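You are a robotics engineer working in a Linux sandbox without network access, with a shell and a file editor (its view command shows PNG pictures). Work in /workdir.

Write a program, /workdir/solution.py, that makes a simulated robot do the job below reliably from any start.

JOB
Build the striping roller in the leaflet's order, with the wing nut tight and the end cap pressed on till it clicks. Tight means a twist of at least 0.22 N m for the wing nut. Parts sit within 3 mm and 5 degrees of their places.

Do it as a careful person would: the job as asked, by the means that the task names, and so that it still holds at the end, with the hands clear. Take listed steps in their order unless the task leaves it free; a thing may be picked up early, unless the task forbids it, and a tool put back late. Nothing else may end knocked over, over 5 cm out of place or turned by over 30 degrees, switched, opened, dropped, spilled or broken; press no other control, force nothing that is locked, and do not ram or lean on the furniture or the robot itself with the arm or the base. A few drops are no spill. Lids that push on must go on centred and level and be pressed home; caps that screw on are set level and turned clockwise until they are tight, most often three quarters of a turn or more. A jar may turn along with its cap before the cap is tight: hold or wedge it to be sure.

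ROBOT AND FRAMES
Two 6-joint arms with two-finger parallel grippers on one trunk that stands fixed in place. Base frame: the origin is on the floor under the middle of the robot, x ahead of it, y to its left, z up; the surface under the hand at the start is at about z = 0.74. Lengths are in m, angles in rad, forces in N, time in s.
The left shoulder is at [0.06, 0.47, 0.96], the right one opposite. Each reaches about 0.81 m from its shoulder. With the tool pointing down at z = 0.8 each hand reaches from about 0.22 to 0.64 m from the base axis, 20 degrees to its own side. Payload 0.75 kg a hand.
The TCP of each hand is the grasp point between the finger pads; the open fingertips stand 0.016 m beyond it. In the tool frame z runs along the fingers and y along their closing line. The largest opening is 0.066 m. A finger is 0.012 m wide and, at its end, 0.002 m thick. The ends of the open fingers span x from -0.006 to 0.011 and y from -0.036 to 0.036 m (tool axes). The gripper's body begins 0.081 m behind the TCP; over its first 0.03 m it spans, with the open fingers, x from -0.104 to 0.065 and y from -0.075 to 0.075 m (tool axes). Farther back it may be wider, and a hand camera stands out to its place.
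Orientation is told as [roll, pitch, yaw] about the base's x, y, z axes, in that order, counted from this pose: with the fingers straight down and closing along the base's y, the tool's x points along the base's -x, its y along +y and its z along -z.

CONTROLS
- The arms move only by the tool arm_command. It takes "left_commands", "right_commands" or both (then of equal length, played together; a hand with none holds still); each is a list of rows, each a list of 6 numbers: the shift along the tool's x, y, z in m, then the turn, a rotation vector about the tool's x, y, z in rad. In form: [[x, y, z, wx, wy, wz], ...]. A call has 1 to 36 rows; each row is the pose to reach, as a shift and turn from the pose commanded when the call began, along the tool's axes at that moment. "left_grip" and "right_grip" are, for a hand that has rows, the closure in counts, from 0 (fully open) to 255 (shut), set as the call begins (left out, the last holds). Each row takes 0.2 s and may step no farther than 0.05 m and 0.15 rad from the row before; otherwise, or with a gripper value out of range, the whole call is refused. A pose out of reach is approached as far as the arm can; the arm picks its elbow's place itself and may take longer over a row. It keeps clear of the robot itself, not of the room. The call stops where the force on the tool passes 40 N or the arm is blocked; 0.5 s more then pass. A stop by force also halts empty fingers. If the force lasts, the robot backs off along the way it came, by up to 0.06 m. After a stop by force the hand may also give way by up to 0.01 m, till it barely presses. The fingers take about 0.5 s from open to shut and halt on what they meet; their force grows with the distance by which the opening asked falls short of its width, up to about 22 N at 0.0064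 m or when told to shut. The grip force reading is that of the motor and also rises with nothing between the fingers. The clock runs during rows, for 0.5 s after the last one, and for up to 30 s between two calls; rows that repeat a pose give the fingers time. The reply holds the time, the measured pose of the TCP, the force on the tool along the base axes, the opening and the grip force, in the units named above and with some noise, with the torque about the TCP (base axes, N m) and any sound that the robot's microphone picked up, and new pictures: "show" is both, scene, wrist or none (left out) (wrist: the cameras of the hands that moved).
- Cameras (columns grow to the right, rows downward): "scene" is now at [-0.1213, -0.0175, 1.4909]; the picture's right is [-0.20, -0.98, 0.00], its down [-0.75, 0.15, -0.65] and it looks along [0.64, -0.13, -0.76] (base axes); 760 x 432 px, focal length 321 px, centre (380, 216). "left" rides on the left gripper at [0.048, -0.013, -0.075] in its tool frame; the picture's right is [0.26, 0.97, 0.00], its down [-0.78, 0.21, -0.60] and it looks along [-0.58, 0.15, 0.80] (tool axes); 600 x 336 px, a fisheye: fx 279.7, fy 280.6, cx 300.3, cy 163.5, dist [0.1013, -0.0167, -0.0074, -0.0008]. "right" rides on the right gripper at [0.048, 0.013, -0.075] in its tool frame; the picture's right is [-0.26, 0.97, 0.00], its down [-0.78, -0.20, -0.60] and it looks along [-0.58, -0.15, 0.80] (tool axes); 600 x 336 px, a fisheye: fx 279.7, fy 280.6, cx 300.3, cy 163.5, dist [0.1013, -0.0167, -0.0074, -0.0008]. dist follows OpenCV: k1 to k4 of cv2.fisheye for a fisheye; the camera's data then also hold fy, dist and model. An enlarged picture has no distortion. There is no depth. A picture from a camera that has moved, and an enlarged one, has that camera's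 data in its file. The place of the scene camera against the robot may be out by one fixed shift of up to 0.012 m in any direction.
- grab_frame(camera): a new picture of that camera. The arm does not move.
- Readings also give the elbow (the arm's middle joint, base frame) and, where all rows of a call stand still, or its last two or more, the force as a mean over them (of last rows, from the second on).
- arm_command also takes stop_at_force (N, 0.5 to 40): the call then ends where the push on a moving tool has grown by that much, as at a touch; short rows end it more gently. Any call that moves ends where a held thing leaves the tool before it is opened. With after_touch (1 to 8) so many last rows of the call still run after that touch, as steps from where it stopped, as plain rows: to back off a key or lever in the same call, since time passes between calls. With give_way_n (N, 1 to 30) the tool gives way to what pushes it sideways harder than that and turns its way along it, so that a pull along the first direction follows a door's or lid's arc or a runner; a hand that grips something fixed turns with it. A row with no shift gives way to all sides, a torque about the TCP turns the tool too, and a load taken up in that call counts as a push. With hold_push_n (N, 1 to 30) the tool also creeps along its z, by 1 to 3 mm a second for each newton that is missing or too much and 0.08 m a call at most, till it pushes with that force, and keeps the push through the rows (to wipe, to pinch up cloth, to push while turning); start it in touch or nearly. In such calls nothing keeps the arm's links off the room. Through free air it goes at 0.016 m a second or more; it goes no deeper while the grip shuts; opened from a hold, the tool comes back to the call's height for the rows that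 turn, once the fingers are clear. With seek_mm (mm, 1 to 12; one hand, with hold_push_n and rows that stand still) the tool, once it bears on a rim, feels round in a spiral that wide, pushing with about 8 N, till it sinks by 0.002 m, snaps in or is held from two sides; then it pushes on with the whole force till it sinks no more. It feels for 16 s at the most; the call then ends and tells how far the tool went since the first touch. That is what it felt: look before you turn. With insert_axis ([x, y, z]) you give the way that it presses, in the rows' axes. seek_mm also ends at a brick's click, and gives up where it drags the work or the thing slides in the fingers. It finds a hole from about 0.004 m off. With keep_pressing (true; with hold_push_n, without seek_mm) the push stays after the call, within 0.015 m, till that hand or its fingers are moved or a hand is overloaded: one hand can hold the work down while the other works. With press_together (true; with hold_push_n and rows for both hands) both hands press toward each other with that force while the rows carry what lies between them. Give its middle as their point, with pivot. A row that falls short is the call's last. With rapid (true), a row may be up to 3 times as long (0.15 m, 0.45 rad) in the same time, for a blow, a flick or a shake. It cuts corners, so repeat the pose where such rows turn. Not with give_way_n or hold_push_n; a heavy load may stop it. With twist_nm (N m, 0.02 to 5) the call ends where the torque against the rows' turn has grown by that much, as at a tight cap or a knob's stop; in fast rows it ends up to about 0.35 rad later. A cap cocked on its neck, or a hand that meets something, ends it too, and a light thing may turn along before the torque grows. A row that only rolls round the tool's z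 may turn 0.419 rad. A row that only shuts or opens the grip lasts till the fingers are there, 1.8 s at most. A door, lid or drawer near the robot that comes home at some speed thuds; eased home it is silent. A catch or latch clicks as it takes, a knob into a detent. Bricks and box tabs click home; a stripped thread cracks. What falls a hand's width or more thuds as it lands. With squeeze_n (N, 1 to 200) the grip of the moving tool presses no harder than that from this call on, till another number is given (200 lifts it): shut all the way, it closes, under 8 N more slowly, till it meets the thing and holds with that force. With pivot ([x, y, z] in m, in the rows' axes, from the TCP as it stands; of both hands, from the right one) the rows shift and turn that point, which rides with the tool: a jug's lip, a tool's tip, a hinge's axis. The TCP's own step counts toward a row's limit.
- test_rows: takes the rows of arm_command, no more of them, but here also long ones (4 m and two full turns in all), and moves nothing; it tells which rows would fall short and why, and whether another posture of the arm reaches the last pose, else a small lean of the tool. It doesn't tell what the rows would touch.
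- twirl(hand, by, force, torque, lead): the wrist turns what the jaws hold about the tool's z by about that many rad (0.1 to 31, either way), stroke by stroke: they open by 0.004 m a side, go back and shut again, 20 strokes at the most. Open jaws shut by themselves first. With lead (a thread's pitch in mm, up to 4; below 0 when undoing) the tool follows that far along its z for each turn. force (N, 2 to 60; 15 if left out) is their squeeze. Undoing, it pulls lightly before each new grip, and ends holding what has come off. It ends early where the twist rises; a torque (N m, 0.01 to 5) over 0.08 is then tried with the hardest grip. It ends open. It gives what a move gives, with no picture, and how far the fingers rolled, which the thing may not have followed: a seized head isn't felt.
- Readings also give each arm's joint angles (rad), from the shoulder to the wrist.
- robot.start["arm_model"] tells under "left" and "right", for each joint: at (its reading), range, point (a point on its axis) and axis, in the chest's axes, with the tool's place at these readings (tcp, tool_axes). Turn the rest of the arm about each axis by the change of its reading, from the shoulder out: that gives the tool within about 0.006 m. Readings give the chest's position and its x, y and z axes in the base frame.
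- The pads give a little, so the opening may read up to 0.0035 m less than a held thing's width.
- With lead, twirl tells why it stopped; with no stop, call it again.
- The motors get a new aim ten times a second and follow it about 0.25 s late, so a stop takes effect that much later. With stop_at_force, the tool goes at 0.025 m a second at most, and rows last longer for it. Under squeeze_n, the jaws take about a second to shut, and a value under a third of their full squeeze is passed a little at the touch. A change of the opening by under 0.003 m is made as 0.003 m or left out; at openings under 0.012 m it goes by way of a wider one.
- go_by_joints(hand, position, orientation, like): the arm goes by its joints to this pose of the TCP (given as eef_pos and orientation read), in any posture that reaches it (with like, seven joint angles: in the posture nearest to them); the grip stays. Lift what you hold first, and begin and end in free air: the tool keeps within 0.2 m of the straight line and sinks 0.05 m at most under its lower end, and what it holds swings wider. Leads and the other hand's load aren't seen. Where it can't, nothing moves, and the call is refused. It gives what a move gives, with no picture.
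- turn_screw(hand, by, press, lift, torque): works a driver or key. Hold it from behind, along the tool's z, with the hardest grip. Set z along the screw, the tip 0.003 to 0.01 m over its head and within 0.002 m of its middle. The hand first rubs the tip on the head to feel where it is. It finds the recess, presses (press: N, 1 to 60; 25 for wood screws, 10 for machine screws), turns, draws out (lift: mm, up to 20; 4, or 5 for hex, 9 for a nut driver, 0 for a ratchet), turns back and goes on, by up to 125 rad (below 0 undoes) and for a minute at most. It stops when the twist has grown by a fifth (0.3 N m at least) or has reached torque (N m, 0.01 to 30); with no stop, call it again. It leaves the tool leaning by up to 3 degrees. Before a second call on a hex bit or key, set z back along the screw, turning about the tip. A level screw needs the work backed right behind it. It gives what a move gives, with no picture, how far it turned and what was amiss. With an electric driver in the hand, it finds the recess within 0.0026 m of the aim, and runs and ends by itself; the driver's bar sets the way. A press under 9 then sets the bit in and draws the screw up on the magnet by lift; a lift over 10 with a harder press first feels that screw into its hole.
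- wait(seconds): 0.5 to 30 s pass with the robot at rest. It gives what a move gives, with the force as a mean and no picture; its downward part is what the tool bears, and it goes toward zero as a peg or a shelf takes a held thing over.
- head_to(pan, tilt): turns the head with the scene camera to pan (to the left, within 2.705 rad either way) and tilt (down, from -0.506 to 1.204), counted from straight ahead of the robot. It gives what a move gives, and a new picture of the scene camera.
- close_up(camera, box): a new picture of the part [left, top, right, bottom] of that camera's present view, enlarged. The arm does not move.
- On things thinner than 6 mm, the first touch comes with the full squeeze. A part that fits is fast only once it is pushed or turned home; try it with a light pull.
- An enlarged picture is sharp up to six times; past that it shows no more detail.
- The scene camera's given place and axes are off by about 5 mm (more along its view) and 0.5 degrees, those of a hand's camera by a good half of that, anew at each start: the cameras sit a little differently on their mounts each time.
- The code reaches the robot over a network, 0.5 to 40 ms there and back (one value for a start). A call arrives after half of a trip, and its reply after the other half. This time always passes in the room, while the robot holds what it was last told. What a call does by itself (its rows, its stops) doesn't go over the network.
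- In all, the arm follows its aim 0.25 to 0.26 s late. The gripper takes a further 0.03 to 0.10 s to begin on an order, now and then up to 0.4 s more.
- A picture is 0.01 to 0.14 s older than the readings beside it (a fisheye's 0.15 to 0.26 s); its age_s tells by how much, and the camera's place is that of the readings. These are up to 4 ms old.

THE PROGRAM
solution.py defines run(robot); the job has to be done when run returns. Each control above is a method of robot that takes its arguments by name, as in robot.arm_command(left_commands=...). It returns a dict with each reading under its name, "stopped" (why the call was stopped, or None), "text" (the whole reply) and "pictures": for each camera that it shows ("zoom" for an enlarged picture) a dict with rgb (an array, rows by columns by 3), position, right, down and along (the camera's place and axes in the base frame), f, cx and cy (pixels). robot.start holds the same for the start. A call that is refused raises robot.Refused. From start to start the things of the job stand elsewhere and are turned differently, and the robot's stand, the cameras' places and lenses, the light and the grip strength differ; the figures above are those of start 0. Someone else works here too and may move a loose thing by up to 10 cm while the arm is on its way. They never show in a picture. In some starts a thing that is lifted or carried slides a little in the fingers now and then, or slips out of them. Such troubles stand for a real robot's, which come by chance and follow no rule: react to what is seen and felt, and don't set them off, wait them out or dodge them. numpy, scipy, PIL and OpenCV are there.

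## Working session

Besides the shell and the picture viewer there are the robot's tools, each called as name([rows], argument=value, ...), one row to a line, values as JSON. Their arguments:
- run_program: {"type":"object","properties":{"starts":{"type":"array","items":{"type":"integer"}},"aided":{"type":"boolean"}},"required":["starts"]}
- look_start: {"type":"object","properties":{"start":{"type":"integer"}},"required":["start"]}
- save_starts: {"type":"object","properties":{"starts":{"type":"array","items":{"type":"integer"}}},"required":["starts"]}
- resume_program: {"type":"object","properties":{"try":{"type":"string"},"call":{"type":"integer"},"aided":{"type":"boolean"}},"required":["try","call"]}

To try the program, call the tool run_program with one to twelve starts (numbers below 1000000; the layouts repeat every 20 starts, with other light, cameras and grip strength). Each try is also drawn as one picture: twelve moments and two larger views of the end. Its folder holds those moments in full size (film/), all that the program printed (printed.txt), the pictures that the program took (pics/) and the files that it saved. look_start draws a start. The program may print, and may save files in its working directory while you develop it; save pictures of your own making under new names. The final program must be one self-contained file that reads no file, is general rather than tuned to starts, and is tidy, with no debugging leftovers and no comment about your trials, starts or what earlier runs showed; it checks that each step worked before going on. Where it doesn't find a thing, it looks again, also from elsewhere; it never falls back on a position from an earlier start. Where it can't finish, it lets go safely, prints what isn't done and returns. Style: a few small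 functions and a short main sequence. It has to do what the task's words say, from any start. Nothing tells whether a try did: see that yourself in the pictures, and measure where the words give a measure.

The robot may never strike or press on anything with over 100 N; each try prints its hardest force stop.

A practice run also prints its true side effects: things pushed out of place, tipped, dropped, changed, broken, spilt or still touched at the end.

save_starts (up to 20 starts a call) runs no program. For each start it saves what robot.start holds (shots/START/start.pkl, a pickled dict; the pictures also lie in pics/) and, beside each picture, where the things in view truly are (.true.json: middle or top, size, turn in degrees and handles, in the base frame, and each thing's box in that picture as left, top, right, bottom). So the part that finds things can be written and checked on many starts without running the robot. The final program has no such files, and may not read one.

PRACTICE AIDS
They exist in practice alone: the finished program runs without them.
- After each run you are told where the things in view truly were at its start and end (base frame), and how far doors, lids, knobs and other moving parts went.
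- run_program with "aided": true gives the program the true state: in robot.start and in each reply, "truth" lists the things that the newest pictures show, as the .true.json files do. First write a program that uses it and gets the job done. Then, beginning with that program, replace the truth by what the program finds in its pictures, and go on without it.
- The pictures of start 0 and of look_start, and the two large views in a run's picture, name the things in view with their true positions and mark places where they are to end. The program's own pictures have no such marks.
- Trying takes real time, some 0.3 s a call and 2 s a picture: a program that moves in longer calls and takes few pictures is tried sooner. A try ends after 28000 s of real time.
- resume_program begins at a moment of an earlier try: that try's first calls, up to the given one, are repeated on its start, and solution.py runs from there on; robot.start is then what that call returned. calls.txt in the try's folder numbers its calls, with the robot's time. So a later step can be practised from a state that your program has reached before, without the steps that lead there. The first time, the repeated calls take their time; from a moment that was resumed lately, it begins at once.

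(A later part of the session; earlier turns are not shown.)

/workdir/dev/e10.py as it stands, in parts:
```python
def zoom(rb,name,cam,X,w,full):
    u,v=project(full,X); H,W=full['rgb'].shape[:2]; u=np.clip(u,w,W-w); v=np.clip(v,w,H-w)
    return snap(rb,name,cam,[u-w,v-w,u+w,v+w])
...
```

run_program(starts=[95,96,97,98,99,100,101,102,103,104,105,106])

```text
start 95: the program ran to its end; ended at 1881 s after 1386 calls; force stops 0; side effects: none; picture: runs/047_start95/film.png
truly, at the start (base frame, m): end disc middle [0.541, 0.18, 0.756], turned -135.0 degrees; narrow foam ring middle [0.658, 0.191, 0.757], turned -135.0 degrees; short spacer middle [0.59, 0.23, 0.756], turned -135.0 degrees; narrow foam ring middle [0.714, 0.247, 0.757], turned -135.0 degrees; long spacer middle [0.336, -0.025, 0.76], turned -135.0 degrees; wide foam ring middle [0.318, -0.148, 0.765], turned -135.0 degrees; long spacer middle [0.29, -0.071, 0.76], turned -135.0 degrees; narrow foam ring middle [0.375, -0.092, 0.757], turned -135.0 degrees; short spacer middle [0.636, 0.276, 0.756], turned -135.0 degrees; narrow foam ring middle [0.689, 0.329, 0.757], turned -135.0 degrees; end disc middle [0.385, 0.025, 0.756], turned -135.0 degrees; wing nut middle [0.488, 0.127, 0.76], turned -135.0 degrees; end cap middle [0.431, 0.071, 0.76], turned -135.0 degrees; roller frame middle [0.541, -0.103, 0.84], turned -135.0 degrees; roller parts board middle [0.544, 0.021, 0.789], turned -135.0 degrees
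truly, at the end (base frame, m): end disc middle [0.605, -0.04, 0.896], turned -164.0 degrees; narrow foam ring middle [0.605, -0.04, 0.866], turned -177.0 degrees; short spacer middle [0.605, -0.04, 0.787], turned -171.0 degrees; narrow foam ring middle [0.605, -0.04, 0.886], turned 164.0 degrees; long spacer middle [0.605, -0.04, 0.811], turned -153.0 degrees; wide foam ring middle [0.605, -0.04, 0.832], turned -155.0 degrees; long spacer middle [0.605, -0.04, 0.853], turned -140.0 degrees; narrow foam ring middle [0.605, -0.04, 0.797], turned -137.0 degrees; short spacer middle [0.605, -0.04, 0.876], turned 175.0 degrees; narrow foam ring middle [0.605, -0.039, 0.777], turned 162.0 degrees; end disc middle [0.605, -0.039, 0.768], turned -164.0 degrees; wing nut middle [0.605, -0.039, 0.908], turned 31.0 degrees; end cap middle [0.605, -0.039, 0.926], turned -153.0 degrees; striped cloth middle [0.644, -0.595, 0.766], its own corners [[0.602, -0.541, 0.741], [0.556, -0.676, 0.741], [0.563, -0.645, 0.797], [0.777, -0.5, 0.741]], 18% lying open; roller frame middle [0.541, -0.103, 0.84], turned -135.0 degrees
The wing nut bears 0.39 N m.
The roller is built.

start 96: the program ran to its end; ended at 1674 s after 1249 calls; force stops 0; side effects: none; picture: runs/047_start96/film.png
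truly, at the start (base frame, m): end disc middle [0.541, 0.18, 0.756], turned -135.0 degrees; narrow foam ring middle [0.658, 0.191, 0.757], turned -135.0 degrees; short spacer middle [0.59, 0.23, 0.756], turned -135.0 degrees; narrow foam ring middle [0.714, 0.247, 0.757], turned -135.0 degrees; long spacer middle [0.336, -0.025, 0.76], turned -135.0 degrees; wide foam ring middle [0.318, -0.148, 0.765], turned -135.0 degrees; long spacer middle [0.29, -0.071, 0.76], turned -135.0 degrees; narrow foam ring middle [0.375, -0.092, 0.757], turned -135.0 degrees; short spacer middle [0.636, 0.276, 0.756], turned -135.0 degrees; narrow foam ring middle [0.689, 0.329, 0.757], turned -135.0 degrees; end disc middle [0.385, 0.025, 0.756], turned -135.0 degrees; wing nut middle [0.488, 0.127, 0.76], turned -135.0 degrees; end cap middle [0.431, 0.071, 0.76], turned -135.0 degrees; roller frame middle [0.541, -0.103, 0.84], turned -135.0 degrees; roller parts board middle [0.544, 0.021, 0.789], turned -135.0 degrees
truly, at the end (base frame, m): end disc middle [0.604, -0.039, 0.896], turned -166.0 degrees; narrow foam ring middle [0.604, -0.039, 0.866], turned -179.0 degrees; short spacer middle [0.604, -0.039, 0.876], turned 175.0 degrees; narrow foam ring middle [0.604, -0.039, 0.886], turned 170.0 degrees; long spacer middle [0.605, -0.039, 0.811], turned -139.0 degrees; wide foam ring middle [0.605, -0.039, 0.832], turned -129.0 degrees; long spacer middle [0.604, -0.039, 0.853], turned -157.0 degrees; narrow foam ring middle [0.605, -0.039, 0.797], turned -132.0 degrees; short spacer middle [0.605, -0.039, 0.787], turned 177.0 degrees; narrow foam ring middle [0.605, -0.039, 0.777], turned 177.0 degrees; end disc middle [0.605, -0.039, 0.768], turned -169.0 degrees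; wing nut middle [0.604, -0.039, 0.908], turned 36.0 degrees; end cap middle [0.604, -0.038, 0.926], turned -154.0 degrees; striped cloth middle [0.644, -0.595, 0.766], its own corners [[0.602, -0.541, 0.741], [0.556, -0.676, 0.741], [0.563, -0.645, 0.797], [0.777, -0.5, 0.741]], 18% lying open; roller frame middle [0.541, -0.103, 0.84], turned -135.0 degrees
The wing nut bears 0.41 N m.
The roller is built.

start 97: the program ran to its end; ended at 1956 s after 1523 calls; force stops 0; side effects: none; picture: runs/047_start97/film.png
truly, at the start (base frame, m): end disc middle [0.541, 0.181, 0.756], turned -135.0 degrees; narrow foam ring middle [0.658, 0.191, 0.757], turned -135.0 degrees; short spacer middle [0.59, 0.23, 0.756], turned -135.0 degrees; narrow foam ring middle [0.714, 0.248, 0.757], turned -135.0 degrees; long spacer middle [0.336, -0.025, 0.76], turned -135.0 degrees; wide foam ring middle [0.318, -0.148, 0.765], turned -135.0 degrees; long spacer middle [0.29, -0.071, 0.76], turned -135.0 degrees; narrow foam ring middle [0.375, -0.092, 0.757], turned -135.0 degrees; short spacer middle [0.636, 0.276, 0.756], turned -135.0 degrees; narrow foam ring middle [0.689, 0.329, 0.757], turned -135.0 degrees; end disc middle [0.385, 0.025, 0.756], turned -135.0 degrees; wing nut middle [0.488, 0.127, 0.76], turned -135.0 degrees; end cap middle [0.431, 0.071, 0.76], turned -135.0 degrees; roller frame middle [0.541, -0.102, 0.84], turned -135.0 degrees; roller parts board middle [0.544, 0.021, 0.789], turned -135.0 degrees
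truly, at the end (base frame, m): end disc middle [0.604, -0.04, 0.896], turned -167.0 degrees; narrow foam ring middle [0.605, -0.039, 0.866], turned 173.0 degrees; short spacer middle [0.604, -0.039, 0.787], turned -158.0 degrees; narrow foam ring middle [0.605, -0.04, 0.886], turned 163.0 degrees; long spacer middle [0.605, -0.039, 0.811], turned -167.0 degrees; wide foam ring middle [0.605, -0.04, 0.832], turned -135.0 degrees; long spacer middle [0.605, -0.039, 0.853], turned -111.0 degrees; narrow foam ring middle [0.604, -0.039, 0.777], turned -141.0 degrees; short spacer middle [0.604, -0.039, 0.876], turned -178.0 degrees; narrow foam ring middle [0.604, -0.039, 0.797], turned 163.0 degrees; end disc middle [0.605, -0.039, 0.768], turned -153.0 degrees; wing nut middle [0.604, -0.039, 0.908], turned 30.0 degrees; end cap middle [0.604, -0.039, 0.926], turned -152.0 degrees; striped cloth middle [0.644, -0.595, 0.766], its own corners [[0.602, -0.541, 0.741], [0.556, -0.676, 0.741], [0.563, -0.645, 0.797], [0.777, -0.5, 0.741]], 18% lying open; roller frame middle [0.541, -0.103, 0.84], turned -135.0 degrees
The wing nut bears 0.43 N m.
The roller is built.

start 98: the program ran to its end; ended at 1670 s after 1241 calls; force stops 0; side effects: none; picture: runs/047_start98/film.png
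truly, at the start (base frame, m): end disc middle [0.541, 0.181, 0.756], turned -135.0 degrees; narrow foam ring middle [0.658, 0.191, 0.757], turned -135.0 degrees; short spacer middle [0.59, 0.23, 0.756], turned -135.0 degrees; narrow foam ring middle [0.714, 0.248, 0.757], turned -135.0 degrees; long spacer middle [0.336, -0.025, 0.76], turned -135.0 degrees; wide foam ring middle [0.318, -0.148, 0.765], turned -135.0 degrees; long spacer middle [0.29, -0.071, 0.76], turned -135.0 degrees; narrow foam ring middle [0.375, -0.092, 0.757], turned -135.0 degrees; short spacer middle [0.636, 0.276, 0.756], turned -135.0 degrees; narrow foam ring middle [0.689, 0.329, 0.757], turned -135.0 degrees; end disc middle [0.385, 0.025, 0.756], turned -135.0 degrees; wing nut middle [0.488, 0.127, 0.76], turned -135.0 degrees; end cap middle [0.431, 0.071, 0.76], turned -135.0 degrees; roller frame middle [0.541, -0.102, 0.84], turned -135.0 degrees; roller parts board middle [0.544, 0.021, 0.789], turned -135.0 degrees
truly, at the end (base frame, m): end disc middle [0.605, -0.039, 0.896], turned -165.0 degrees; narrow foam ring middle [0.605, -0.039, 0.866], turned 179.0 degrees; short spacer middle [0.604, -0.039, 0.787], turned -172.0 degrees; narrow foam ring middle [0.605, -0.039, 0.886], turned 168.0 degrees; long spacer middle [0.604, -0.04, 0.811], turned -144.0 degrees; wide foam ring middle [0.604, -0.04, 0.832], turned -137.0 degrees; long spacer middle [0.605, -0.039, 0.853], turned 157.0 degrees; narrow foam ring middle [0.604, -0.039, 0.777], turned -135.0 degrees; short spacer middle [0.605, -0.039, 0.876], turned 179.0 degrees; narrow foam ring middle [0.604, -0.04, 0.797], turned 162.0 degrees; end disc middle [0.605, -0.039, 0.768], turned -165.0 degrees; wing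 nut middle [0.605, -0.039, 0.908], turned 28.0 degrees; end cap middle [0.605, -0.039, 0.926], turned -153.0 degrees; striped cloth middle [0.644, -0.595, 0.766], its own corners [[0.602, -0.541, 0.741], [0.556, -0.676, 0.741], [0.563, -0.645, 0.797], [0.777, -0.5, 0.741]], 18% lying open; roller frame middle [0.541, -0.103, 0.84], turned -135.0 degrees
The wing nut bears 0.44 N m.
The roller is built.

start 99: the program ran to its end; ended at 1663 s after 1207 calls; force stops 0; side effects: none; picture: runs/047_start99/film.png
truly, at the start (base frame, m): end disc middle [0.541, 0.18, 0.756], turned -135.0 degrees; narrow foam ring middle [0.658, 0.191, 0.757], turned -135.0 degrees; short spacer middle [0.59, 0.23, 0.756], turned -135.0 degrees; narrow foam ring middle [0.714, 0.247, 0.757], turned -135.0 degrees; long spacer middle [0.336, -0.025, 0.76], turned -135.0 degrees; wide foam ring middle [0.318, -0.148, 0.765], turned -135.0 degrees; long spacer middle [0.29, -0.071, 0.76], turned -135.0 degrees; narrow foam ring middle [0.375, -0.092, 0.757], turned -135.0 degrees; short spacer middle [0.636, 0.276, 0.756], turned -135.0 degrees; narrow foam ring middle [0.689, 0.329, 0.757], turned -135.0 degrees; end disc middle [0.385, 0.025, 0.756], turned -135.0 degrees; wing nut middle [0.488, 0.127, 0.76], turned -135.0 degrees; end cap middle [0.431, 0.071, 0.76], turned -135.0 degrees; roller frame middle [0.541, -0.103, 0.84], turned -135.0 degrees; roller parts board middle [0.544, 0.021, 0.789], turned -135.0 degrees
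truly, at the end (base frame, m): end disc middle [0.605, -0.039, 0.896], turned -166.0 degrees; narrow foam ring middle [0.605, -0.04, 0.866], turned 179.0 degrees; short spacer middle [0.605, -0.04, 0.787], turned 176.0 degrees; narrow foam ring middle [0.605, -0.04, 0.886], turned 162.0 degrees; long spacer middle [0.605, -0.04, 0.811], turned -125.0 degrees; wide foam ring middle [0.605, -0.04, 0.832], turned -137.0 degrees; long spacer middle [0.605, -0.04, 0.853], turned -110.0 degrees; narrow foam ring middle [0.605, -0.039, 0.777], turned -139.0 degrees; short spacer middle [0.605, -0.04, 0.876], turned 156.0 degrees; narrow foam ring middle [0.605, -0.04, 0.797], turned 167.0 degrees; end disc middle [0.605, -0.039, 0.768], turned -178.0 degrees; wing nut middle [0.605, -0.04, 0.908], turned 33.0 degrees; end cap middle [0.605, -0.04, 0.926], turned -150.0 degrees; striped cloth middle [0.644, -0.595, 0.766], its own corners [[0.602, -0.541, 0.741], [0.556, -0.676, 0.741], [0.563, -0.645, 0.797], [0.777, -0.5, 0.741]], 18% lying open; roller frame middle [0.541, -0.103, 0.84], turned -135.0 degrees
The wing nut bears 0.39 N m.
The roller is built.

start 100: the program ran to its end; ended at 1828 s after 1380 calls; force stops 0; side effects: none; picture: runs/047_start100/film.png
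truly, at the start (base frame, m): end disc middle [0.541, 0.18, 0.756], turned -135.0 degrees; narrow foam ring middle [0.658, 0.191, 0.757], turned -135.0 degrees; short spacer middle [0.59, 0.23, 0.756], turned -135.0 degrees; narrow foam ring middle [0.714, 0.247, 0.757], turned -135.0 degrees; long spacer middle [0.336, -0.025, 0.76], turned -135.0 degrees; wide foam ring middle [0.318, -0.148, 0.765], turned -135.0 degrees; long spacer middle [0.29, -0.071, 0.76], turned -135.0 degrees; narrow foam ring middle [0.375, -0.092, 0.757], turned -135.0 degrees; short spacer middle [0.636, 0.276, 0.756], turned -135.0 degrees; narrow foam ring middle [0.689, 0.329, 0.757], turned -135.0 degrees; end disc middle [0.385, 0.025, 0.756], turned -135.0 degrees; wing nut middle [0.488, 0.127, 0.76], turned -135.0 degrees; end cap middle [0.431, 0.071, 0.76], turned -135.0 degrees; roller frame middle [0.541, -0.103, 0.84], turned -135.0 degrees; roller parts board middle [0.544, 0.021, 0.789], turned -135.0 degrees
truly, at the end (base frame, m): end disc middle [0.604, -0.039, 0.896], turned -166.0 degrees; narrow foam ring middle [0.604, -0.039, 0.866], turned 171.0 degrees; short spacer middle [0.605, -0.039, 0.787], turned -158.0 degrees; narrow foam ring middle [0.604, -0.039, 0.886], turned 161.0 degrees; long spacer middle [0.605, -0.039, 0.811], turned -85.0 degrees; wide foam ring middle [0.604, -0.039, 0.832], turned -140.0 degrees; long spacer middle [0.604, -0.039, 0.853], turned -143.0 degrees; narrow foam ring middle [0.605, -0.039, 0.777], turned -142.0 degrees; short spacer middle [0.604, -0.039, 0.876], turned 175.0 degrees; narrow foam ring middle [0.605, -0.039, 0.797], turned 157.0 degrees; end disc middle [0.605, -0.039, 0.768], turned -168.0 degrees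; wing nut middle [0.604, -0.038, 0.908], turned 36.0 degrees; end cap middle [0.604, -0.038, 0.926], turned -154.0 degrees; striped cloth middle [0.644, -0.595, 0.766], its own corners [[0.602, -0.541, 0.741], [0.556, -0.676, 0.741], [0.563, -0.645, 0.797], [0.777, -0.5, 0.741]], 18% lying open; roller frame middle [0.541, -0.103, 0.84], turned -135.0 degrees
The wing nut bears 0.44 N m.
The roller is built.

start 101: the program ran to its end; ended at 1734 s after 1286 calls; force stops 0; side effects: none; picture: runs/047_start101/film.png
truly, at the start (base frame, m): end disc middle [0.541, 0.181, 0.756], turned -135.0 degrees; narrow foam ring middle [0.658, 0.191, 0.757], turned -135.0 degrees; short spacer middle [0.59, 0.23, 0.756], turned -135.0 degrees; narrow foam ring middle [0.714, 0.248, 0.757], turned -135.0 degrees; long spacer middle [0.336, -0.025, 0.76], turned -135.0 degrees; wide foam ring middle [0.318, -0.148, 0.765], turned -135.0 degrees; long spacer middle [0.29, -0.071, 0.76], turned -135.0 degrees; narrow foam ring middle [0.375, -0.092, 0.757], turned -135.0 degrees; short spacer middle [0.636, 0.276, 0.756], turned -135.0 degrees; narrow foam ring middle [0.689, 0.329, 0.757], turned -135.0 degrees; end disc middle [0.385, 0.025, 0.756], turned -135.0 degrees; wing nut middle [0.488, 0.127, 0.76], turned -135.0 degrees; end cap middle [0.431, 0.071, 0.76], turned -135.0 degrees; roller frame middle [0.541, -0.102, 0.84], turned -135.0 degrees; roller parts board middle [0.544, 0.021, 0.789], turned -135.0 degrees
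truly, at the end (base frame, m): end disc middle [0.605, -0.039, 0.896], turned 163.0 degrees; narrow foam ring middle [0.605, -0.04, 0.866], turned 165.0 degrees; short spacer middle [0.605, -0.04, 0.787], turned 171.0 degrees; narrow foam ring middle [0.605, -0.039, 0.886], turned 162.0 degrees; long spacer middle [0.605, -0.04, 0.811], turned -161.0 degrees; wide foam ring middle [0.605, -0.04, 0.832], turned -159.0 degrees; long spacer middle [0.605, -0.04, 0.853], turned -166.0 degrees; narrow foam ring middle [0.605, -0.04, 0.777], turned -129.0 degrees; short spacer middle [0.605, -0.04, 0.876], turned 177.0 degrees; narrow foam ring middle [0.605, -0.04, 0.797], turned 156.0 degrees; end disc middle [0.605, -0.039, 0.768], turned -167.0 degrees; wing nut middle [0.605, -0.039, 0.908], turned 36.0 degrees; end cap middle [0.605, -0.039, 0.926], turned -155.0 degrees; striped cloth middle [0.644, -0.595, 0.766], its own corners [[0.602, -0.541, 0.741], [0.556, -0.676, 0.741], [0.563, -0.645, 0.797], [0.777, -0.5, 0.741]], 18% lying open; roller frame middle [0.541, -0.103, 0.84], turned -135.0 degrees
The wing nut bears 0.40 N m.
The roller is built.

start 102: the program ran to its end; ended at 1817 s after 1359 calls; force stops 0; side effects: none; picture: runs/047_start102/film.png
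truly, at the start (base frame, m): end disc middle [0.541, 0.181, 0.756], turned -135.0 degrees; narrow foam ring middle [0.658, 0.191, 0.757], turned -135.0 degrees; short spacer middle [0.59, 0.23, 0.756], turned -135.0 degrees; narrow foam ring middle [0.714, 0.248, 0.757], turned -135.0 degrees; long spacer middle [0.336, -0.025, 0.76], turned -135.0 degrees; wide foam ring middle [0.318, -0.148, 0.765], turned -135.0 degrees; long spacer middle [0.29, -0.071, 0.76], turned -135.0 degrees; narrow foam ring middle [0.375, -0.092, 0.757], turned -135.0 degrees; short spacer middle [0.636, 0.276, 0.756], turned -135.0 degrees; narrow foam ring middle [0.689, 0.329, 0.757], turned -135.0 degrees; end disc middle [0.385, 0.025, 0.756], turned -135.0 degrees; wing nut middle [0.488, 0.127, 0.76], turned -135.0 degrees; end cap middle [0.431, 0.071, 0.76], turned -135.0 degrees; roller frame middle [0.541, -0.102, 0.84], turned -135.0 degrees; roller parts board middle [0.544, 0.021, 0.789], turned -135.0 degrees
truly, at the end (base frame, m): end disc middle [0.604, -0.038, 0.896], turned -170.0 degrees; narrow foam ring middle [0.605, -0.039, 0.866], turned -176.0 degrees; short spacer middle [0.605, -0.038, 0.787], turned 164.0 degrees; narrow foam ring middle [0.605, -0.039, 0.886], turned 172.0 degrees; long spacer middle [0.605, -0.039, 0.811], turned -112.0 degrees; wide foam ring middle [0.605, -0.038, 0.832], turned -135.0 degrees; long spacer middle [0.605, -0.038, 0.853], turned -133.0 degrees; narrow foam ring middle [0.605, -0.038, 0.777], turned -136.0 degrees; short spacer middle [0.605, -0.039, 0.876], turned 174.0 degrees; narrow foam ring middle [0.605, -0.039, 0.797], turned 158.0 degrees; end disc middle [0.605, -0.038, 0.768], turned -154.0 degrees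; wing nut middle [0.605, -0.039, 0.908], turned 32.0 degrees; end cap middle [0.605, -0.039, 0.926], turned -150.0 degrees; striped cloth middle [0.644, -0.595, 0.766], its own corners [[0.602, -0.541, 0.741], [0.556, -0.676, 0.741], [0.563, -0.645, 0.797], [0.777, -0.5, 0.741]], 18% lying open; roller frame middle [0.541, -0.102, 0.84], turned -135.0 degrees
The wing nut bears 0.40 N m.
The roller is built.

start 103: the program ran to its end; ended at 1825 s after 1336 calls; force stops 0; side effects: none; picture: runs/047_start103/film.png
truly, at the start (base frame, m): end disc middle [0.541, 0.181, 0.756], turned -135.0 degrees; narrow foam ring middle [0.658, 0.191, 0.757], turned -135.0 degrees; short spacer middle [0.59, 0.23, 0.756], turned -135.0 degrees; narrow foam ring middle [0.714, 0.248, 0.757], turned -135.0 degrees; long spacer middle [0.336, -0.025, 0.76], turned -135.0 degrees; wide foam ring middle [0.318, -0.148, 0.765], turned -135.0 degrees; long spacer middle [0.29, -0.071, 0.76], turned -135.0 degrees; narrow foam ring middle [0.375, -0.092, 0.757], turned -135.0 degrees; short spacer middle [0.636, 0.276, 0.756], turned -135.0 degrees; narrow foam ring middle [0.689, 0.329, 0.757], turned -135.0 degrees; end disc middle [0.385, 0.025, 0.756], turned -135.0 degrees; wing nut middle [0.488, 0.127, 0.76], turned -135.0 degrees; end cap middle [0.431, 0.071, 0.76], turned -135.0 degrees; roller frame middle [0.541, -0.102, 0.84], turned -135.0 degrees; roller parts board middle [0.544, 0.021, 0.789], turned -135.0 degrees
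truly, at the end (base frame, m): end disc middle [0.605, -0.039, 0.896], turned -167.0 degrees; narrow foam ring middle [0.605, -0.038, 0.866], turned -177.0 degrees; short spacer middle [0.606, -0.038, 0.787], turned -138.0 degrees; narrow foam ring middle [0.605, -0.039, 0.886], turned 180.0 degrees; long spacer middle [0.605, -0.038, 0.811], turned -127.0 degrees; wide foam ring middle [0.605, -0.038, 0.832], turned -136.0 degrees; long spacer middle [0.605, -0.038, 0.853], turned -125.0 degrees; narrow foam ring middle [0.606, -0.038, 0.777], turned -135.0 degrees; short spacer middle [0.605, -0.039, 0.876], turned -172.0 degrees; narrow foam ring middle [0.605, -0.038, 0.797], turned 147.0 degrees; end disc middle [0.606, -0.038, 0.768], turned 163.0 degrees; wing nut middle [0.605, -0.039, 0.908], turned 30.0 degrees; end cap middle [0.605, -0.039, 0.926], turned -150.0 degrees; striped cloth middle [0.644, -0.595, 0.766], its own corners [[0.602, -0.541, 0.741], [0.556, -0.676, 0.741], [0.563, -0.645, 0.797], [0.777, -0.5, 0.741]], 18% lying open; roller frame middle [0.542, -0.102, 0.84], turned -135.0 degrees
The wing nut bears 0.39 N m.
The roller is built.

start 104: the program ran to its end; ended at 1921 s after 1494 calls; force stops 0; side effects: none; picture: runs/047_start104/film.png
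truly, at the start (base frame, m): end disc middle [0.541, 0.18, 0.756], turned -135.0 degrees; narrow foam ring middle [0.658, 0.191, 0.757], turned -135.0 degrees; short spacer middle [0.59, 0.23, 0.756], turned -135.0 degrees; narrow foam ring middle [0.714, 0.247, 0.757], turned -135.0 degrees; long spacer middle [0.336, -0.025, 0.76], turned -135.0 degrees; wide foam ring middle [0.318, -0.148, 0.765], turned -135.0 degrees; long spacer middle [0.29, -0.071, 0.76], turned -135.0 degrees; narrow foam ring middle [0.375, -0.092, 0.757], turned -135.0 degrees; short spacer middle [0.636, 0.276, 0.756], turned -135.0 degrees; narrow foam ring middle [0.689, 0.329, 0.757], turned -135.0 degrees; end disc middle [0.385, 0.025, 0.756], turned -135.0 degrees; wing nut middle [0.488, 0.127, 0.76], turned -135.0 degrees; end cap middle [0.431, 0.071, 0.76], turned -135.0 degrees; roller frame middle [0.541, -0.103, 0.84], turned -135.0 degrees; roller parts board middle [0.544, 0.021, 0.789], turned -135.0 degrees
truly, at the end (base frame, m): end disc middle [0.604, -0.04, 0.896], turned -168.0 degrees; narrow foam ring middle [0.604, -0.039, 0.866], turned -166.0 degrees; short spacer middle [0.605, -0.04, 0.787], turned -156.0 degrees; narrow foam ring middle [0.604, -0.04, 0.886], turned -166.0 degrees; long spacer middle [0.605, -0.04, 0.811], turned -129.0 degrees; wide foam ring middle [0.605, -0.04, 0.832], turned -143.0 degrees; long spacer middle [0.605, -0.04, 0.853], turned -135.0 degrees; narrow foam ring middle [0.605, -0.039, 0.797], turned -135.0 degrees; short spacer middle [0.604, -0.04, 0.876], turned -179.0 degrees; narrow foam ring middle [0.605, -0.039, 0.777], turned -177.0 degrees; end disc middle [0.605, -0.039, 0.768], turned -136.0 degrees; wing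 nut middle [0.604, -0.04, 0.908], turned 30.0 degrees; end cap middle [0.604, -0.04, 0.926], turned -148.0 degrees; striped cloth middle [0.644, -0.595, 0.766], its own corners [[0.602, -0.541, 0.741], [0.556, -0.676, 0.741], [0.563, -0.645, 0.797], [0.777, -0.5, 0.741]], 18% lying open; roller frame middle [0.54, -0.103, 0.84], turned -135.0 degrees
The wing nut bears 0.40 N m.
The roller is built.

start 105: the program ran to its end; ended at 1796 s after 1291 calls; force stops 0; side effects: none; picture: runs/047_start105/film.png
truly, at the start (base frame, m): end disc middle [0.541, 0.181, 0.756], turned -135.0 degrees; narrow foam ring middle [0.658, 0.191, 0.757], turned -135.0 degrees; short spacer middle [0.59, 0.23, 0.756], turned -135.0 degrees; narrow foam ring middle [0.714, 0.248, 0.757], turned -135.0 degrees; long spacer middle [0.336, -0.025, 0.76], turned -135.0 degrees; wide foam ring middle [0.318, -0.148, 0.765], turned -135.0 degrees; long spacer middle [0.29, -0.071, 0.76], turned -135.0 degrees; narrow foam ring middle [0.375, -0.092, 0.757], turned -135.0 degrees; short spacer middle [0.636, 0.276, 0.756], turned -135.0 degrees; narrow foam ring middle [0.689, 0.329, 0.757], turned -135.0 degrees; end disc middle [0.385, 0.025, 0.756], turned -135.0 degrees; wing nut middle [0.488, 0.127, 0.76], turned -135.0 degrees; end cap middle [0.431, 0.071, 0.76], turned -135.0 degrees; roller frame middle [0.541, -0.102, 0.84], turned -135.0 degrees; roller parts board middle [0.544, 0.021, 0.789], turned -135.0 degrees
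truly, at the end (base frame, m): end disc middle [0.606, -0.039, 0.896], turned -167.0 degrees; narrow foam ring middle [0.606, -0.039, 0.866], turned 163.0 degrees; short spacer middle [0.606, -0.039, 0.787], turned -154.0 degrees; narrow foam ring middle [0.606, -0.039, 0.886], turned 163.0 degrees; long spacer middle [0.606, -0.039, 0.811], turned -122.0 degrees; wide foam ring middle [0.606, -0.039, 0.832], turned -141.0 degrees; long spacer middle [0.606, -0.039, 0.853], turned -137.0 degrees; narrow foam ring middle [0.606, -0.039, 0.777], turned -139.0 degrees; short spacer middle [0.606, -0.039, 0.876], turned 164.0 degrees; narrow foam ring middle [0.606, -0.04, 0.797], turned 156.0 degrees; end disc middle [0.605, -0.038, 0.768], turned 169.0 degrees; wing nut middle [0.606, -0.039, 0.908], turned 35.0 degrees; end cap middle [0.606, -0.039, 0.926], turned -152.0 degrees; striped cloth middle [0.644, -0.595, 0.766], its own corners [[0.602, -0.541, 0.741], [0.556, -0.676, 0.741], [0.563, -0.645, 0.797], [0.777, -0.5, 0.741]], 18% lying open; roller frame middle [0.542, -0.103, 0.84], turned -135.0 degrees
The wing nut bears 0.39 N m.
The roller is built.

start 106: the program ran to its end; ended at 2037 s after 1585 calls; force stops 0; side effects: none; picture: runs/047_start106/film.png
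truly, at the start (base frame, m): end disc middle [0.541, 0.18, 0.756], turned -135.0 degrees; narrow foam ring middle [0.658, 0.191, 0.757], turned -135.0 degrees; short spacer middle [0.59, 0.23, 0.756], turned -135.0 degrees; narrow foam ring middle [0.714, 0.247, 0.757], turned -135.0 degrees; long spacer middle [0.336, -0.025, 0.76], turned -135.0 degrees; wide foam ring middle [0.318, -0.148, 0.765], turned -135.0 degrees; long spacer middle [0.29, -0.071, 0.76], turned -135.0 degrees; narrow foam ring middle [0.375, -0.092, 0.757], turned -135.0 degrees; short spacer middle [0.636, 0.276, 0.756], turned -135.0 degrees; narrow foam ring middle [0.689, 0.329, 0.757], turned -135.0 degrees; end disc middle [0.385, 0.025, 0.756], turned -135.0 degrees; wing nut middle [0.488, 0.127, 0.76], turned -135.0 degrees; end cap middle [0.431, 0.071, 0.76], turned -135.0 degrees; roller frame middle [0.541, -0.103, 0.84], turned -135.0 degrees; roller parts board middle [0.544, 0.021, 0.789], turned -135.0 degrees
truly, at the end (base frame, m): end disc middle [0.604, -0.04, 0.896], turned -167.0 degrees; narrow foam ring middle [0.605, -0.04, 0.866], turned -176.0 degrees; short spacer middle [0.605, -0.039, 0.787], turned -174.0 degrees; narrow foam ring middle [0.605, -0.039, 0.886], turned 165.0 degrees; long spacer middle [0.605, -0.04, 0.811], turned -110.0 degrees; wide foam ring middle [0.605, -0.04, 0.832], turned -137.0 degrees; long spacer middle [0.604, -0.04, 0.853], turned -115.0 degrees; narrow foam ring middle [0.605, -0.04, 0.797], turned -135.0 degrees; short spacer middle [0.605, -0.04, 0.876], turned 173.0 degrees; narrow foam ring middle [0.605, -0.039, 0.777], turned 164.0 degrees; end disc middle [0.605, -0.039, 0.768], turned 159.0 degrees; wing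 nut middle [0.604, -0.04, 0.908], turned 35.0 degrees; end cap middle [0.604, -0.04, 0.926], turned -155.0 degrees; striped cloth middle [0.644, -0.595, 0.766], its own corners [[0.602, -0.541, 0.741], [0.556, -0.676, 0.741], [0.563, -0.645, 0.797], [0.777, -0.5, 0.741]], 18% lying open; roller frame middle [0.541, -0.103, 0.84], turned -135.0 degrees
The wing nut bears 0.40 N m.
The roller is built.
```

```bash
cd /workdir; cmp solution.py /tmp/solution_047.py && echo "solution.py is the file that was run"; ls runs/047_start95 runs/047_start95/film | head -40; head -c 1500 runs/047_start95/calls.txt; echo; tail -n 12 runs/047_start95/calls.txt | cut -c1-260; grep -ciE "heard|thud|click" runs/047_start*/calls.txt
```

```text
solution.py is the file that was run
runs/047_start95:
calls.txt
film
film.png
pics
printed.txt
solution.py

runs/047_start95/film:
00_0s.png
01_49s.png
02_108s.png
03_176s.png
04_274s.png
05_426s.png
06_650s.png
07_803s.png
08_989s.png
09_1222s.png
10_1585s.png
11_1881s.png
1 2.1 s go_by_joints
2 4.7 s go_by_joints
3 5.8 s head_to
4 5.8 s close_up
5 10.0 s arm_command
6 12.8 s arm_command
7 12.8 s close_up
8 15.8 s arm_command
9 17.8 s arm_command
10 17.8 s close_up
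11 20.1 s arm_command
12 20.2 s close_up
13 21.6 s arm_command
14 25.0 s arm_command
15 28.1 s arm_command
16 30.9 s arm_command
17 30.9 s close_up
18 34.0 s arm_command
19 35.9 s arm_command
20 35.9 s close_up
21 38.4 s arm_command
22 38.5 s close_up
23 40.1 s arm_command
24 40.2 s close_up
25 41.8 s arm_command
26 45.4 s arm_command
27 45.4 s close_up
28 48.9 s arm_command
29 51.1 s arm_command
30 51.1 s close_up
31 53.3 s arm_command
32 53.4 s close_up
33 55.1 s arm_command
34 55.1 s close_up
35 56.6 s arm_command
36 56.6 s close_up
37 58.4 s arm_command
38 60.2 s arm_command
39 60.2 s close_up
40 62.4 s arm_command
41 65.0 s arm_command
42 65.0 s close_up
43 68.5 s arm_command
44 68.5 s close_up
45 70.1 s arm_command
46 70.1 s close_up
47 70.3 s close_up
48 71.9 s arm_command
49 73.7 s arm_command
50 75.4 s arm_command
51 76.2 s arm_command
52 76.9 s arm_command
53 77.7 s arm_command
54 78.4 s arm_command
55 79.1 s arm_command
56 79.9 s arm_command
57 79.9 s close_up
58 80.0 s close_up
59 81.9 s arm_command
60 83.6 s arm_command
61 85.4 s arm_command
62 87.1 s arm_command
63 88.9 s arm_command
64 90.6 s arm_command
65 91.5 s arm_command
66 92.2 s arm_command
67 93.0 s arm_command
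68 93.0 s close_up
69 93.1 s close_up
70 95.0 s arm_command
71 96.7 s arm_command
72 98.5 s arm_comma
1375 1861.2 s arm_command
1376 1862.6 s arm_command
1377 1863.9 s arm_command
1378 1865.2 s arm_command
1379 1868.0 s arm_command
1380 1869.7 s arm_command
1381 1871.7 s arm_command
1382 1872.6 s arm_command
1383 1872.7 s close_up
1384 1874.3 s arm_command
1385 1877.7 s arm_command
1386 1881.0 s arm_command
runs/047_start100/calls.txt:0
runs/047_start101/calls.txt:0
runs/047_start102/calls.txt:0
runs/047_start103/calls.txt:0
runs/047_start104/calls.txt:0
runs/047_start105/calls.txt:0
runs/047_start106/calls.txt:0
runs/047_start95/calls.txt:0
runs/047_start96/calls.txt:0
runs/047_start97/calls.txt:0
runs/047_start98/calls.txt:0
runs/047_start99/calls.txt:0
```

View /workdir/runs/047_start106/film.png

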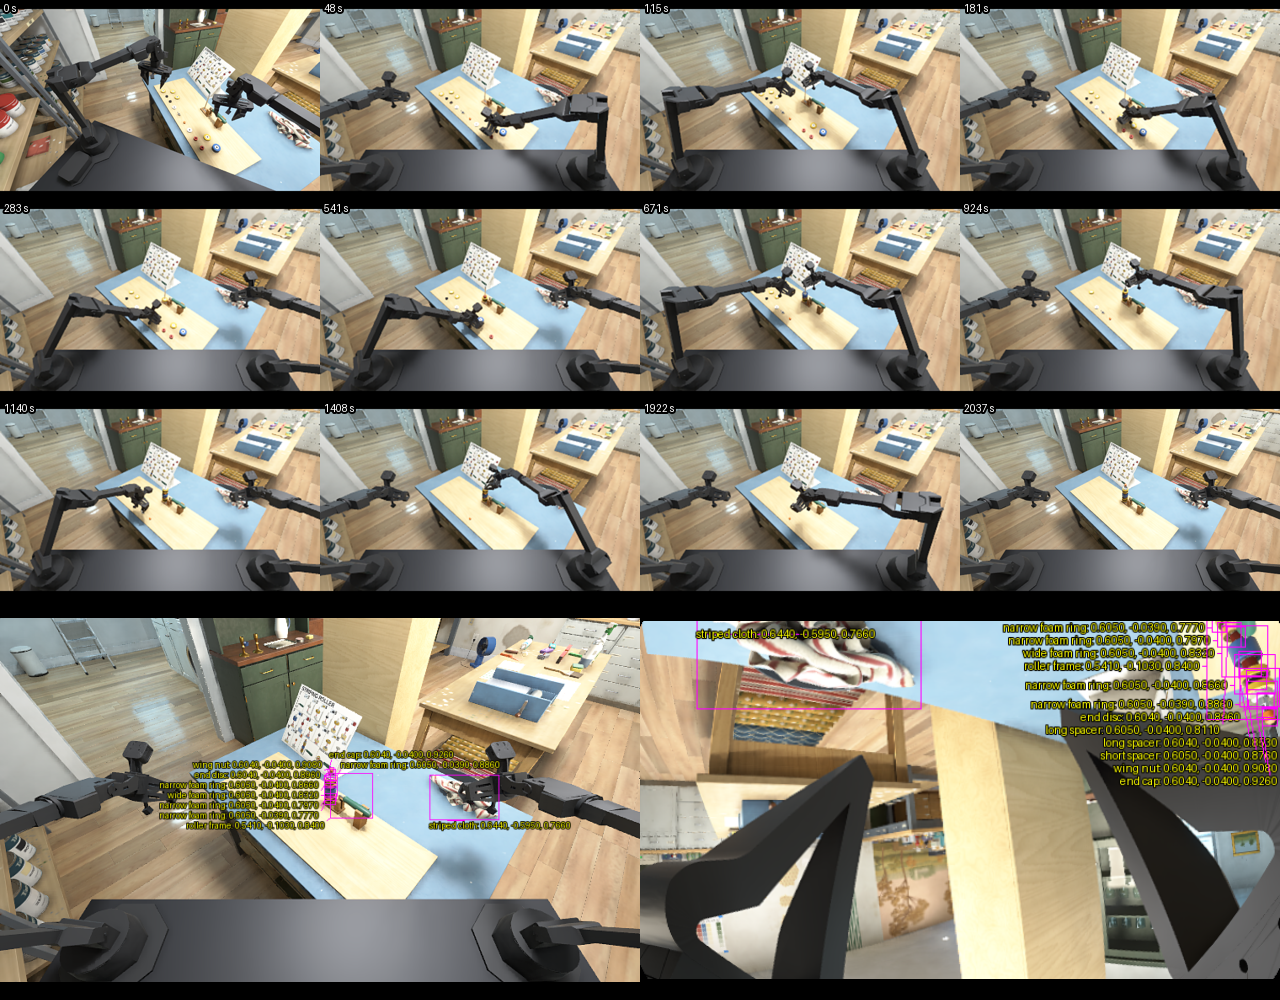

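```bash
cd /workdir; python3 - <<'E'
import glob,json,re,numpy as np
from PIL import Image, ImageDraw
rows=[]; ends=[]
for s in range(95,107):
    d=f'runs/047_start{s}'
    C=[l.split() for l in open(d+'/calls.txt') if l.strip()]
    C=[(int(c[0]),float(c[1]),c[3]) for c in C]
    J=[c for c in C if c[2]=='go_by_joints'][2:]
    waits=[c[0] for c in C if c[2]=='wait']
    extra=[c for c in J if not (0<c[0]-waits[-1]<8)]
    print(s,'recoveries',[(c[0],round(c[1])) for c in extra],'head_to',sum(c[2]=='head_to' for c in C),'last wait',waits[-1],'calls',len(C))
    P=sorted(glob.glob(d+'/pics/*zoom.png'),key=lambda f:int(f.split('/')[-1].split('_')[0]))
    num=lambda f:int(f.split('/')[-1].split('_')[0])
    for c in extra: rows.append((s,c[0],[f for f in P if num(f)<c[0]][-3:]))
    ends.append((s,P[-1]))
print(len(rows),'recoveries; pics in last run',len(P),P[-1])
W=Image.new('RGB',(6*260,2*260))
for i,(s,f) in enumerate(ends):
    im=Image.open(f).convert('RGB'); im.thumbnail((258,258)); ImageDraw.Draw(im).text((4,4),str(s),fill=(255,0,0)); W.paste(im,(260*(i%6),260*(i//6)))
W.save('/tmp/ends.png')
if rows:
    W=Image.new('RGB',(6*260,260*((len(rows)+1)//2)))
    for i,(s,n,fs) in enumerate(rows):
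        for k,f in enumerate(fs):
            im=Image.open(f).convert('RGB'); im.thumbnail((254,254)); ImageDraw.Draw(im).text((4,4),f'{s} #{f.split("/")[-1][:4]} rec {n}',fill=(255,0,0)); W.paste(im,(260*(3*(i%2)+k),260*(i//2)))
    W.save('/tmp/recov.png')
E
```

```text
95 recoveries [(508, 636), (513, 644)] head_to 1 last wait 1304 calls 1386
96 recoveries [(202, 254), (508, 627), (527, 652), (660, 809)] head_to 9 last wait 1156 calls 1249
97 recoveries [(187, 230)] head_to 1 last wait 1457 calls 1523
98 recoveries [] head_to 1 last wait 1177 calls 1241
99 recoveries [] head_to 1 last wait 1147 calls 1207
100 recoveries [(1153, 1518)] head_to 1 last wait 1250 calls 1380
101 recoveries [(94, 122)] head_to 1 last wait 1229 calls 1286
102 recoveries [] head_to 1 last wait 1277 calls 1359
103 recoveries [(879, 1089)] head_to 1 last wait 1282 calls 1336
104 recoveries [(635, 756)] head_to 1 last wait 1403 calls 1494
105 recoveries [] head_to 1 last wait 1234 calls 1291
106 recoveries [(1115, 1462), (1424, 1851), (1428, 1857)] head_to 1 last wait 1220 calls 1585
14 recoveries; pics in last run 439 runs/047_start106/pics/1655_zoom.png
```

View /tmp/ends.png

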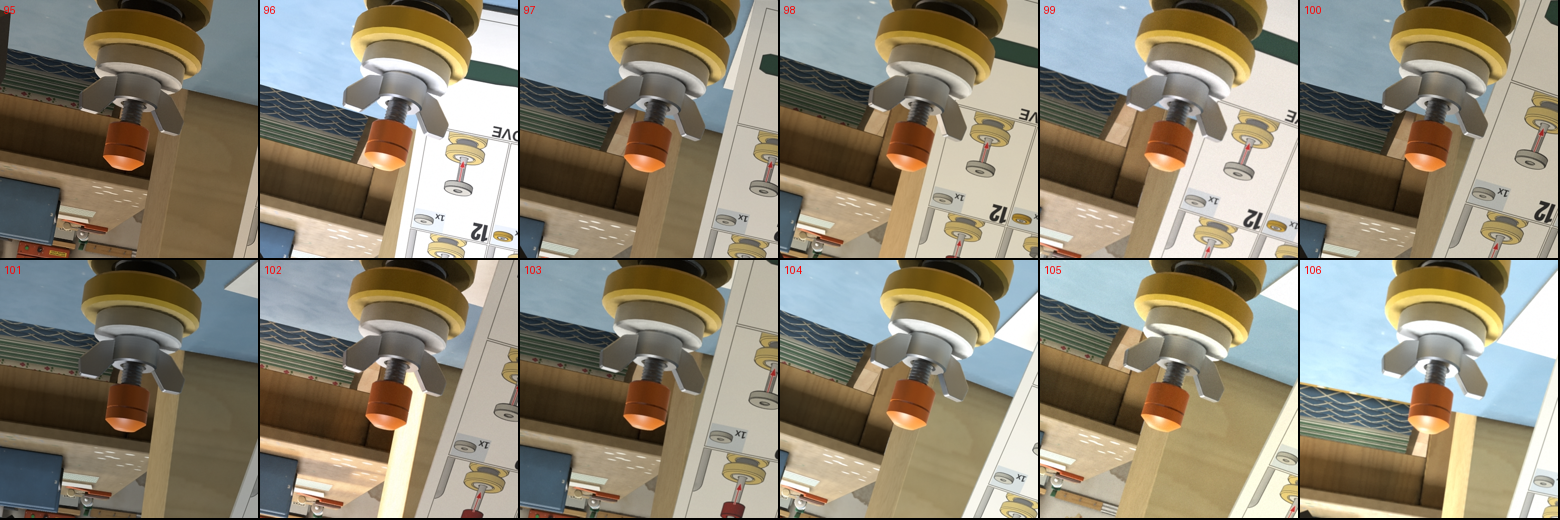

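```bash
cd /workdir; python3 - <<'E'
import glob
from PIL import Image, ImageDraw
num=lambda f:int(f.split('/')[-1].split('_')[0])
rows=[]
for s in range(95,107):
    d=f'runs/047_start{s}'
    C=[l.split() for l in open(d+'/calls.txt') if l.strip()]
    C=[(int(c[0]),float(c[1]),c[3]) for c in C]
    waits=[c[0] for c in C if c[2]=='wait']
    J=[c[0] for c in C if c[2]=='go_by_joints'][2:]
    J=[n for n in J if not 0<n-waits[-1]<8]
    J=[n for i,n in enumerate(J) if i==0 or n-J[i-1]>8]
    P=sorted(glob.glob(d+'/pics/*zoom.png'),key=num); Z=[c[0] for c in C if c[2]=='close_up']
    print(s,len(P),len(Z),J)
    for n in J:
        k=sum(z<n for z in Z); rows.append((s,n,[(Z[i],P[i]) for i in range(k-4,k)]))
for part in range(2):
    R=rows[6*part:6*part+6]; W=Image.new('RGB',(4*310,290*len(R)))
    for i,(s,n,fs) in enumerate(R):
        for k,(z,f) in enumerate(fs):
            im=Image.open(f).convert('RGB'); im.thumbnail((306,286)); ImageDraw.Draw(im).text((4,4),f'{s} call {z} (rec {n})',fill=(255,0,0)); W.paste(im,(310*k,290*i))
    W.save(f'/tmp/recov{part}.png')
E
```

```text
95 376 376 [508]
96 381 381 [202, 508, 527, 660]
97 415 415 [187]
98 363 363 []
99 351 351 []
100 392 392 [1153]
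101 367 367 [94]
102 384 384 []
103 380 380 [879]
104 431 431 [635]
105 363 363 []
106 439 439 [1115, 1424]
```

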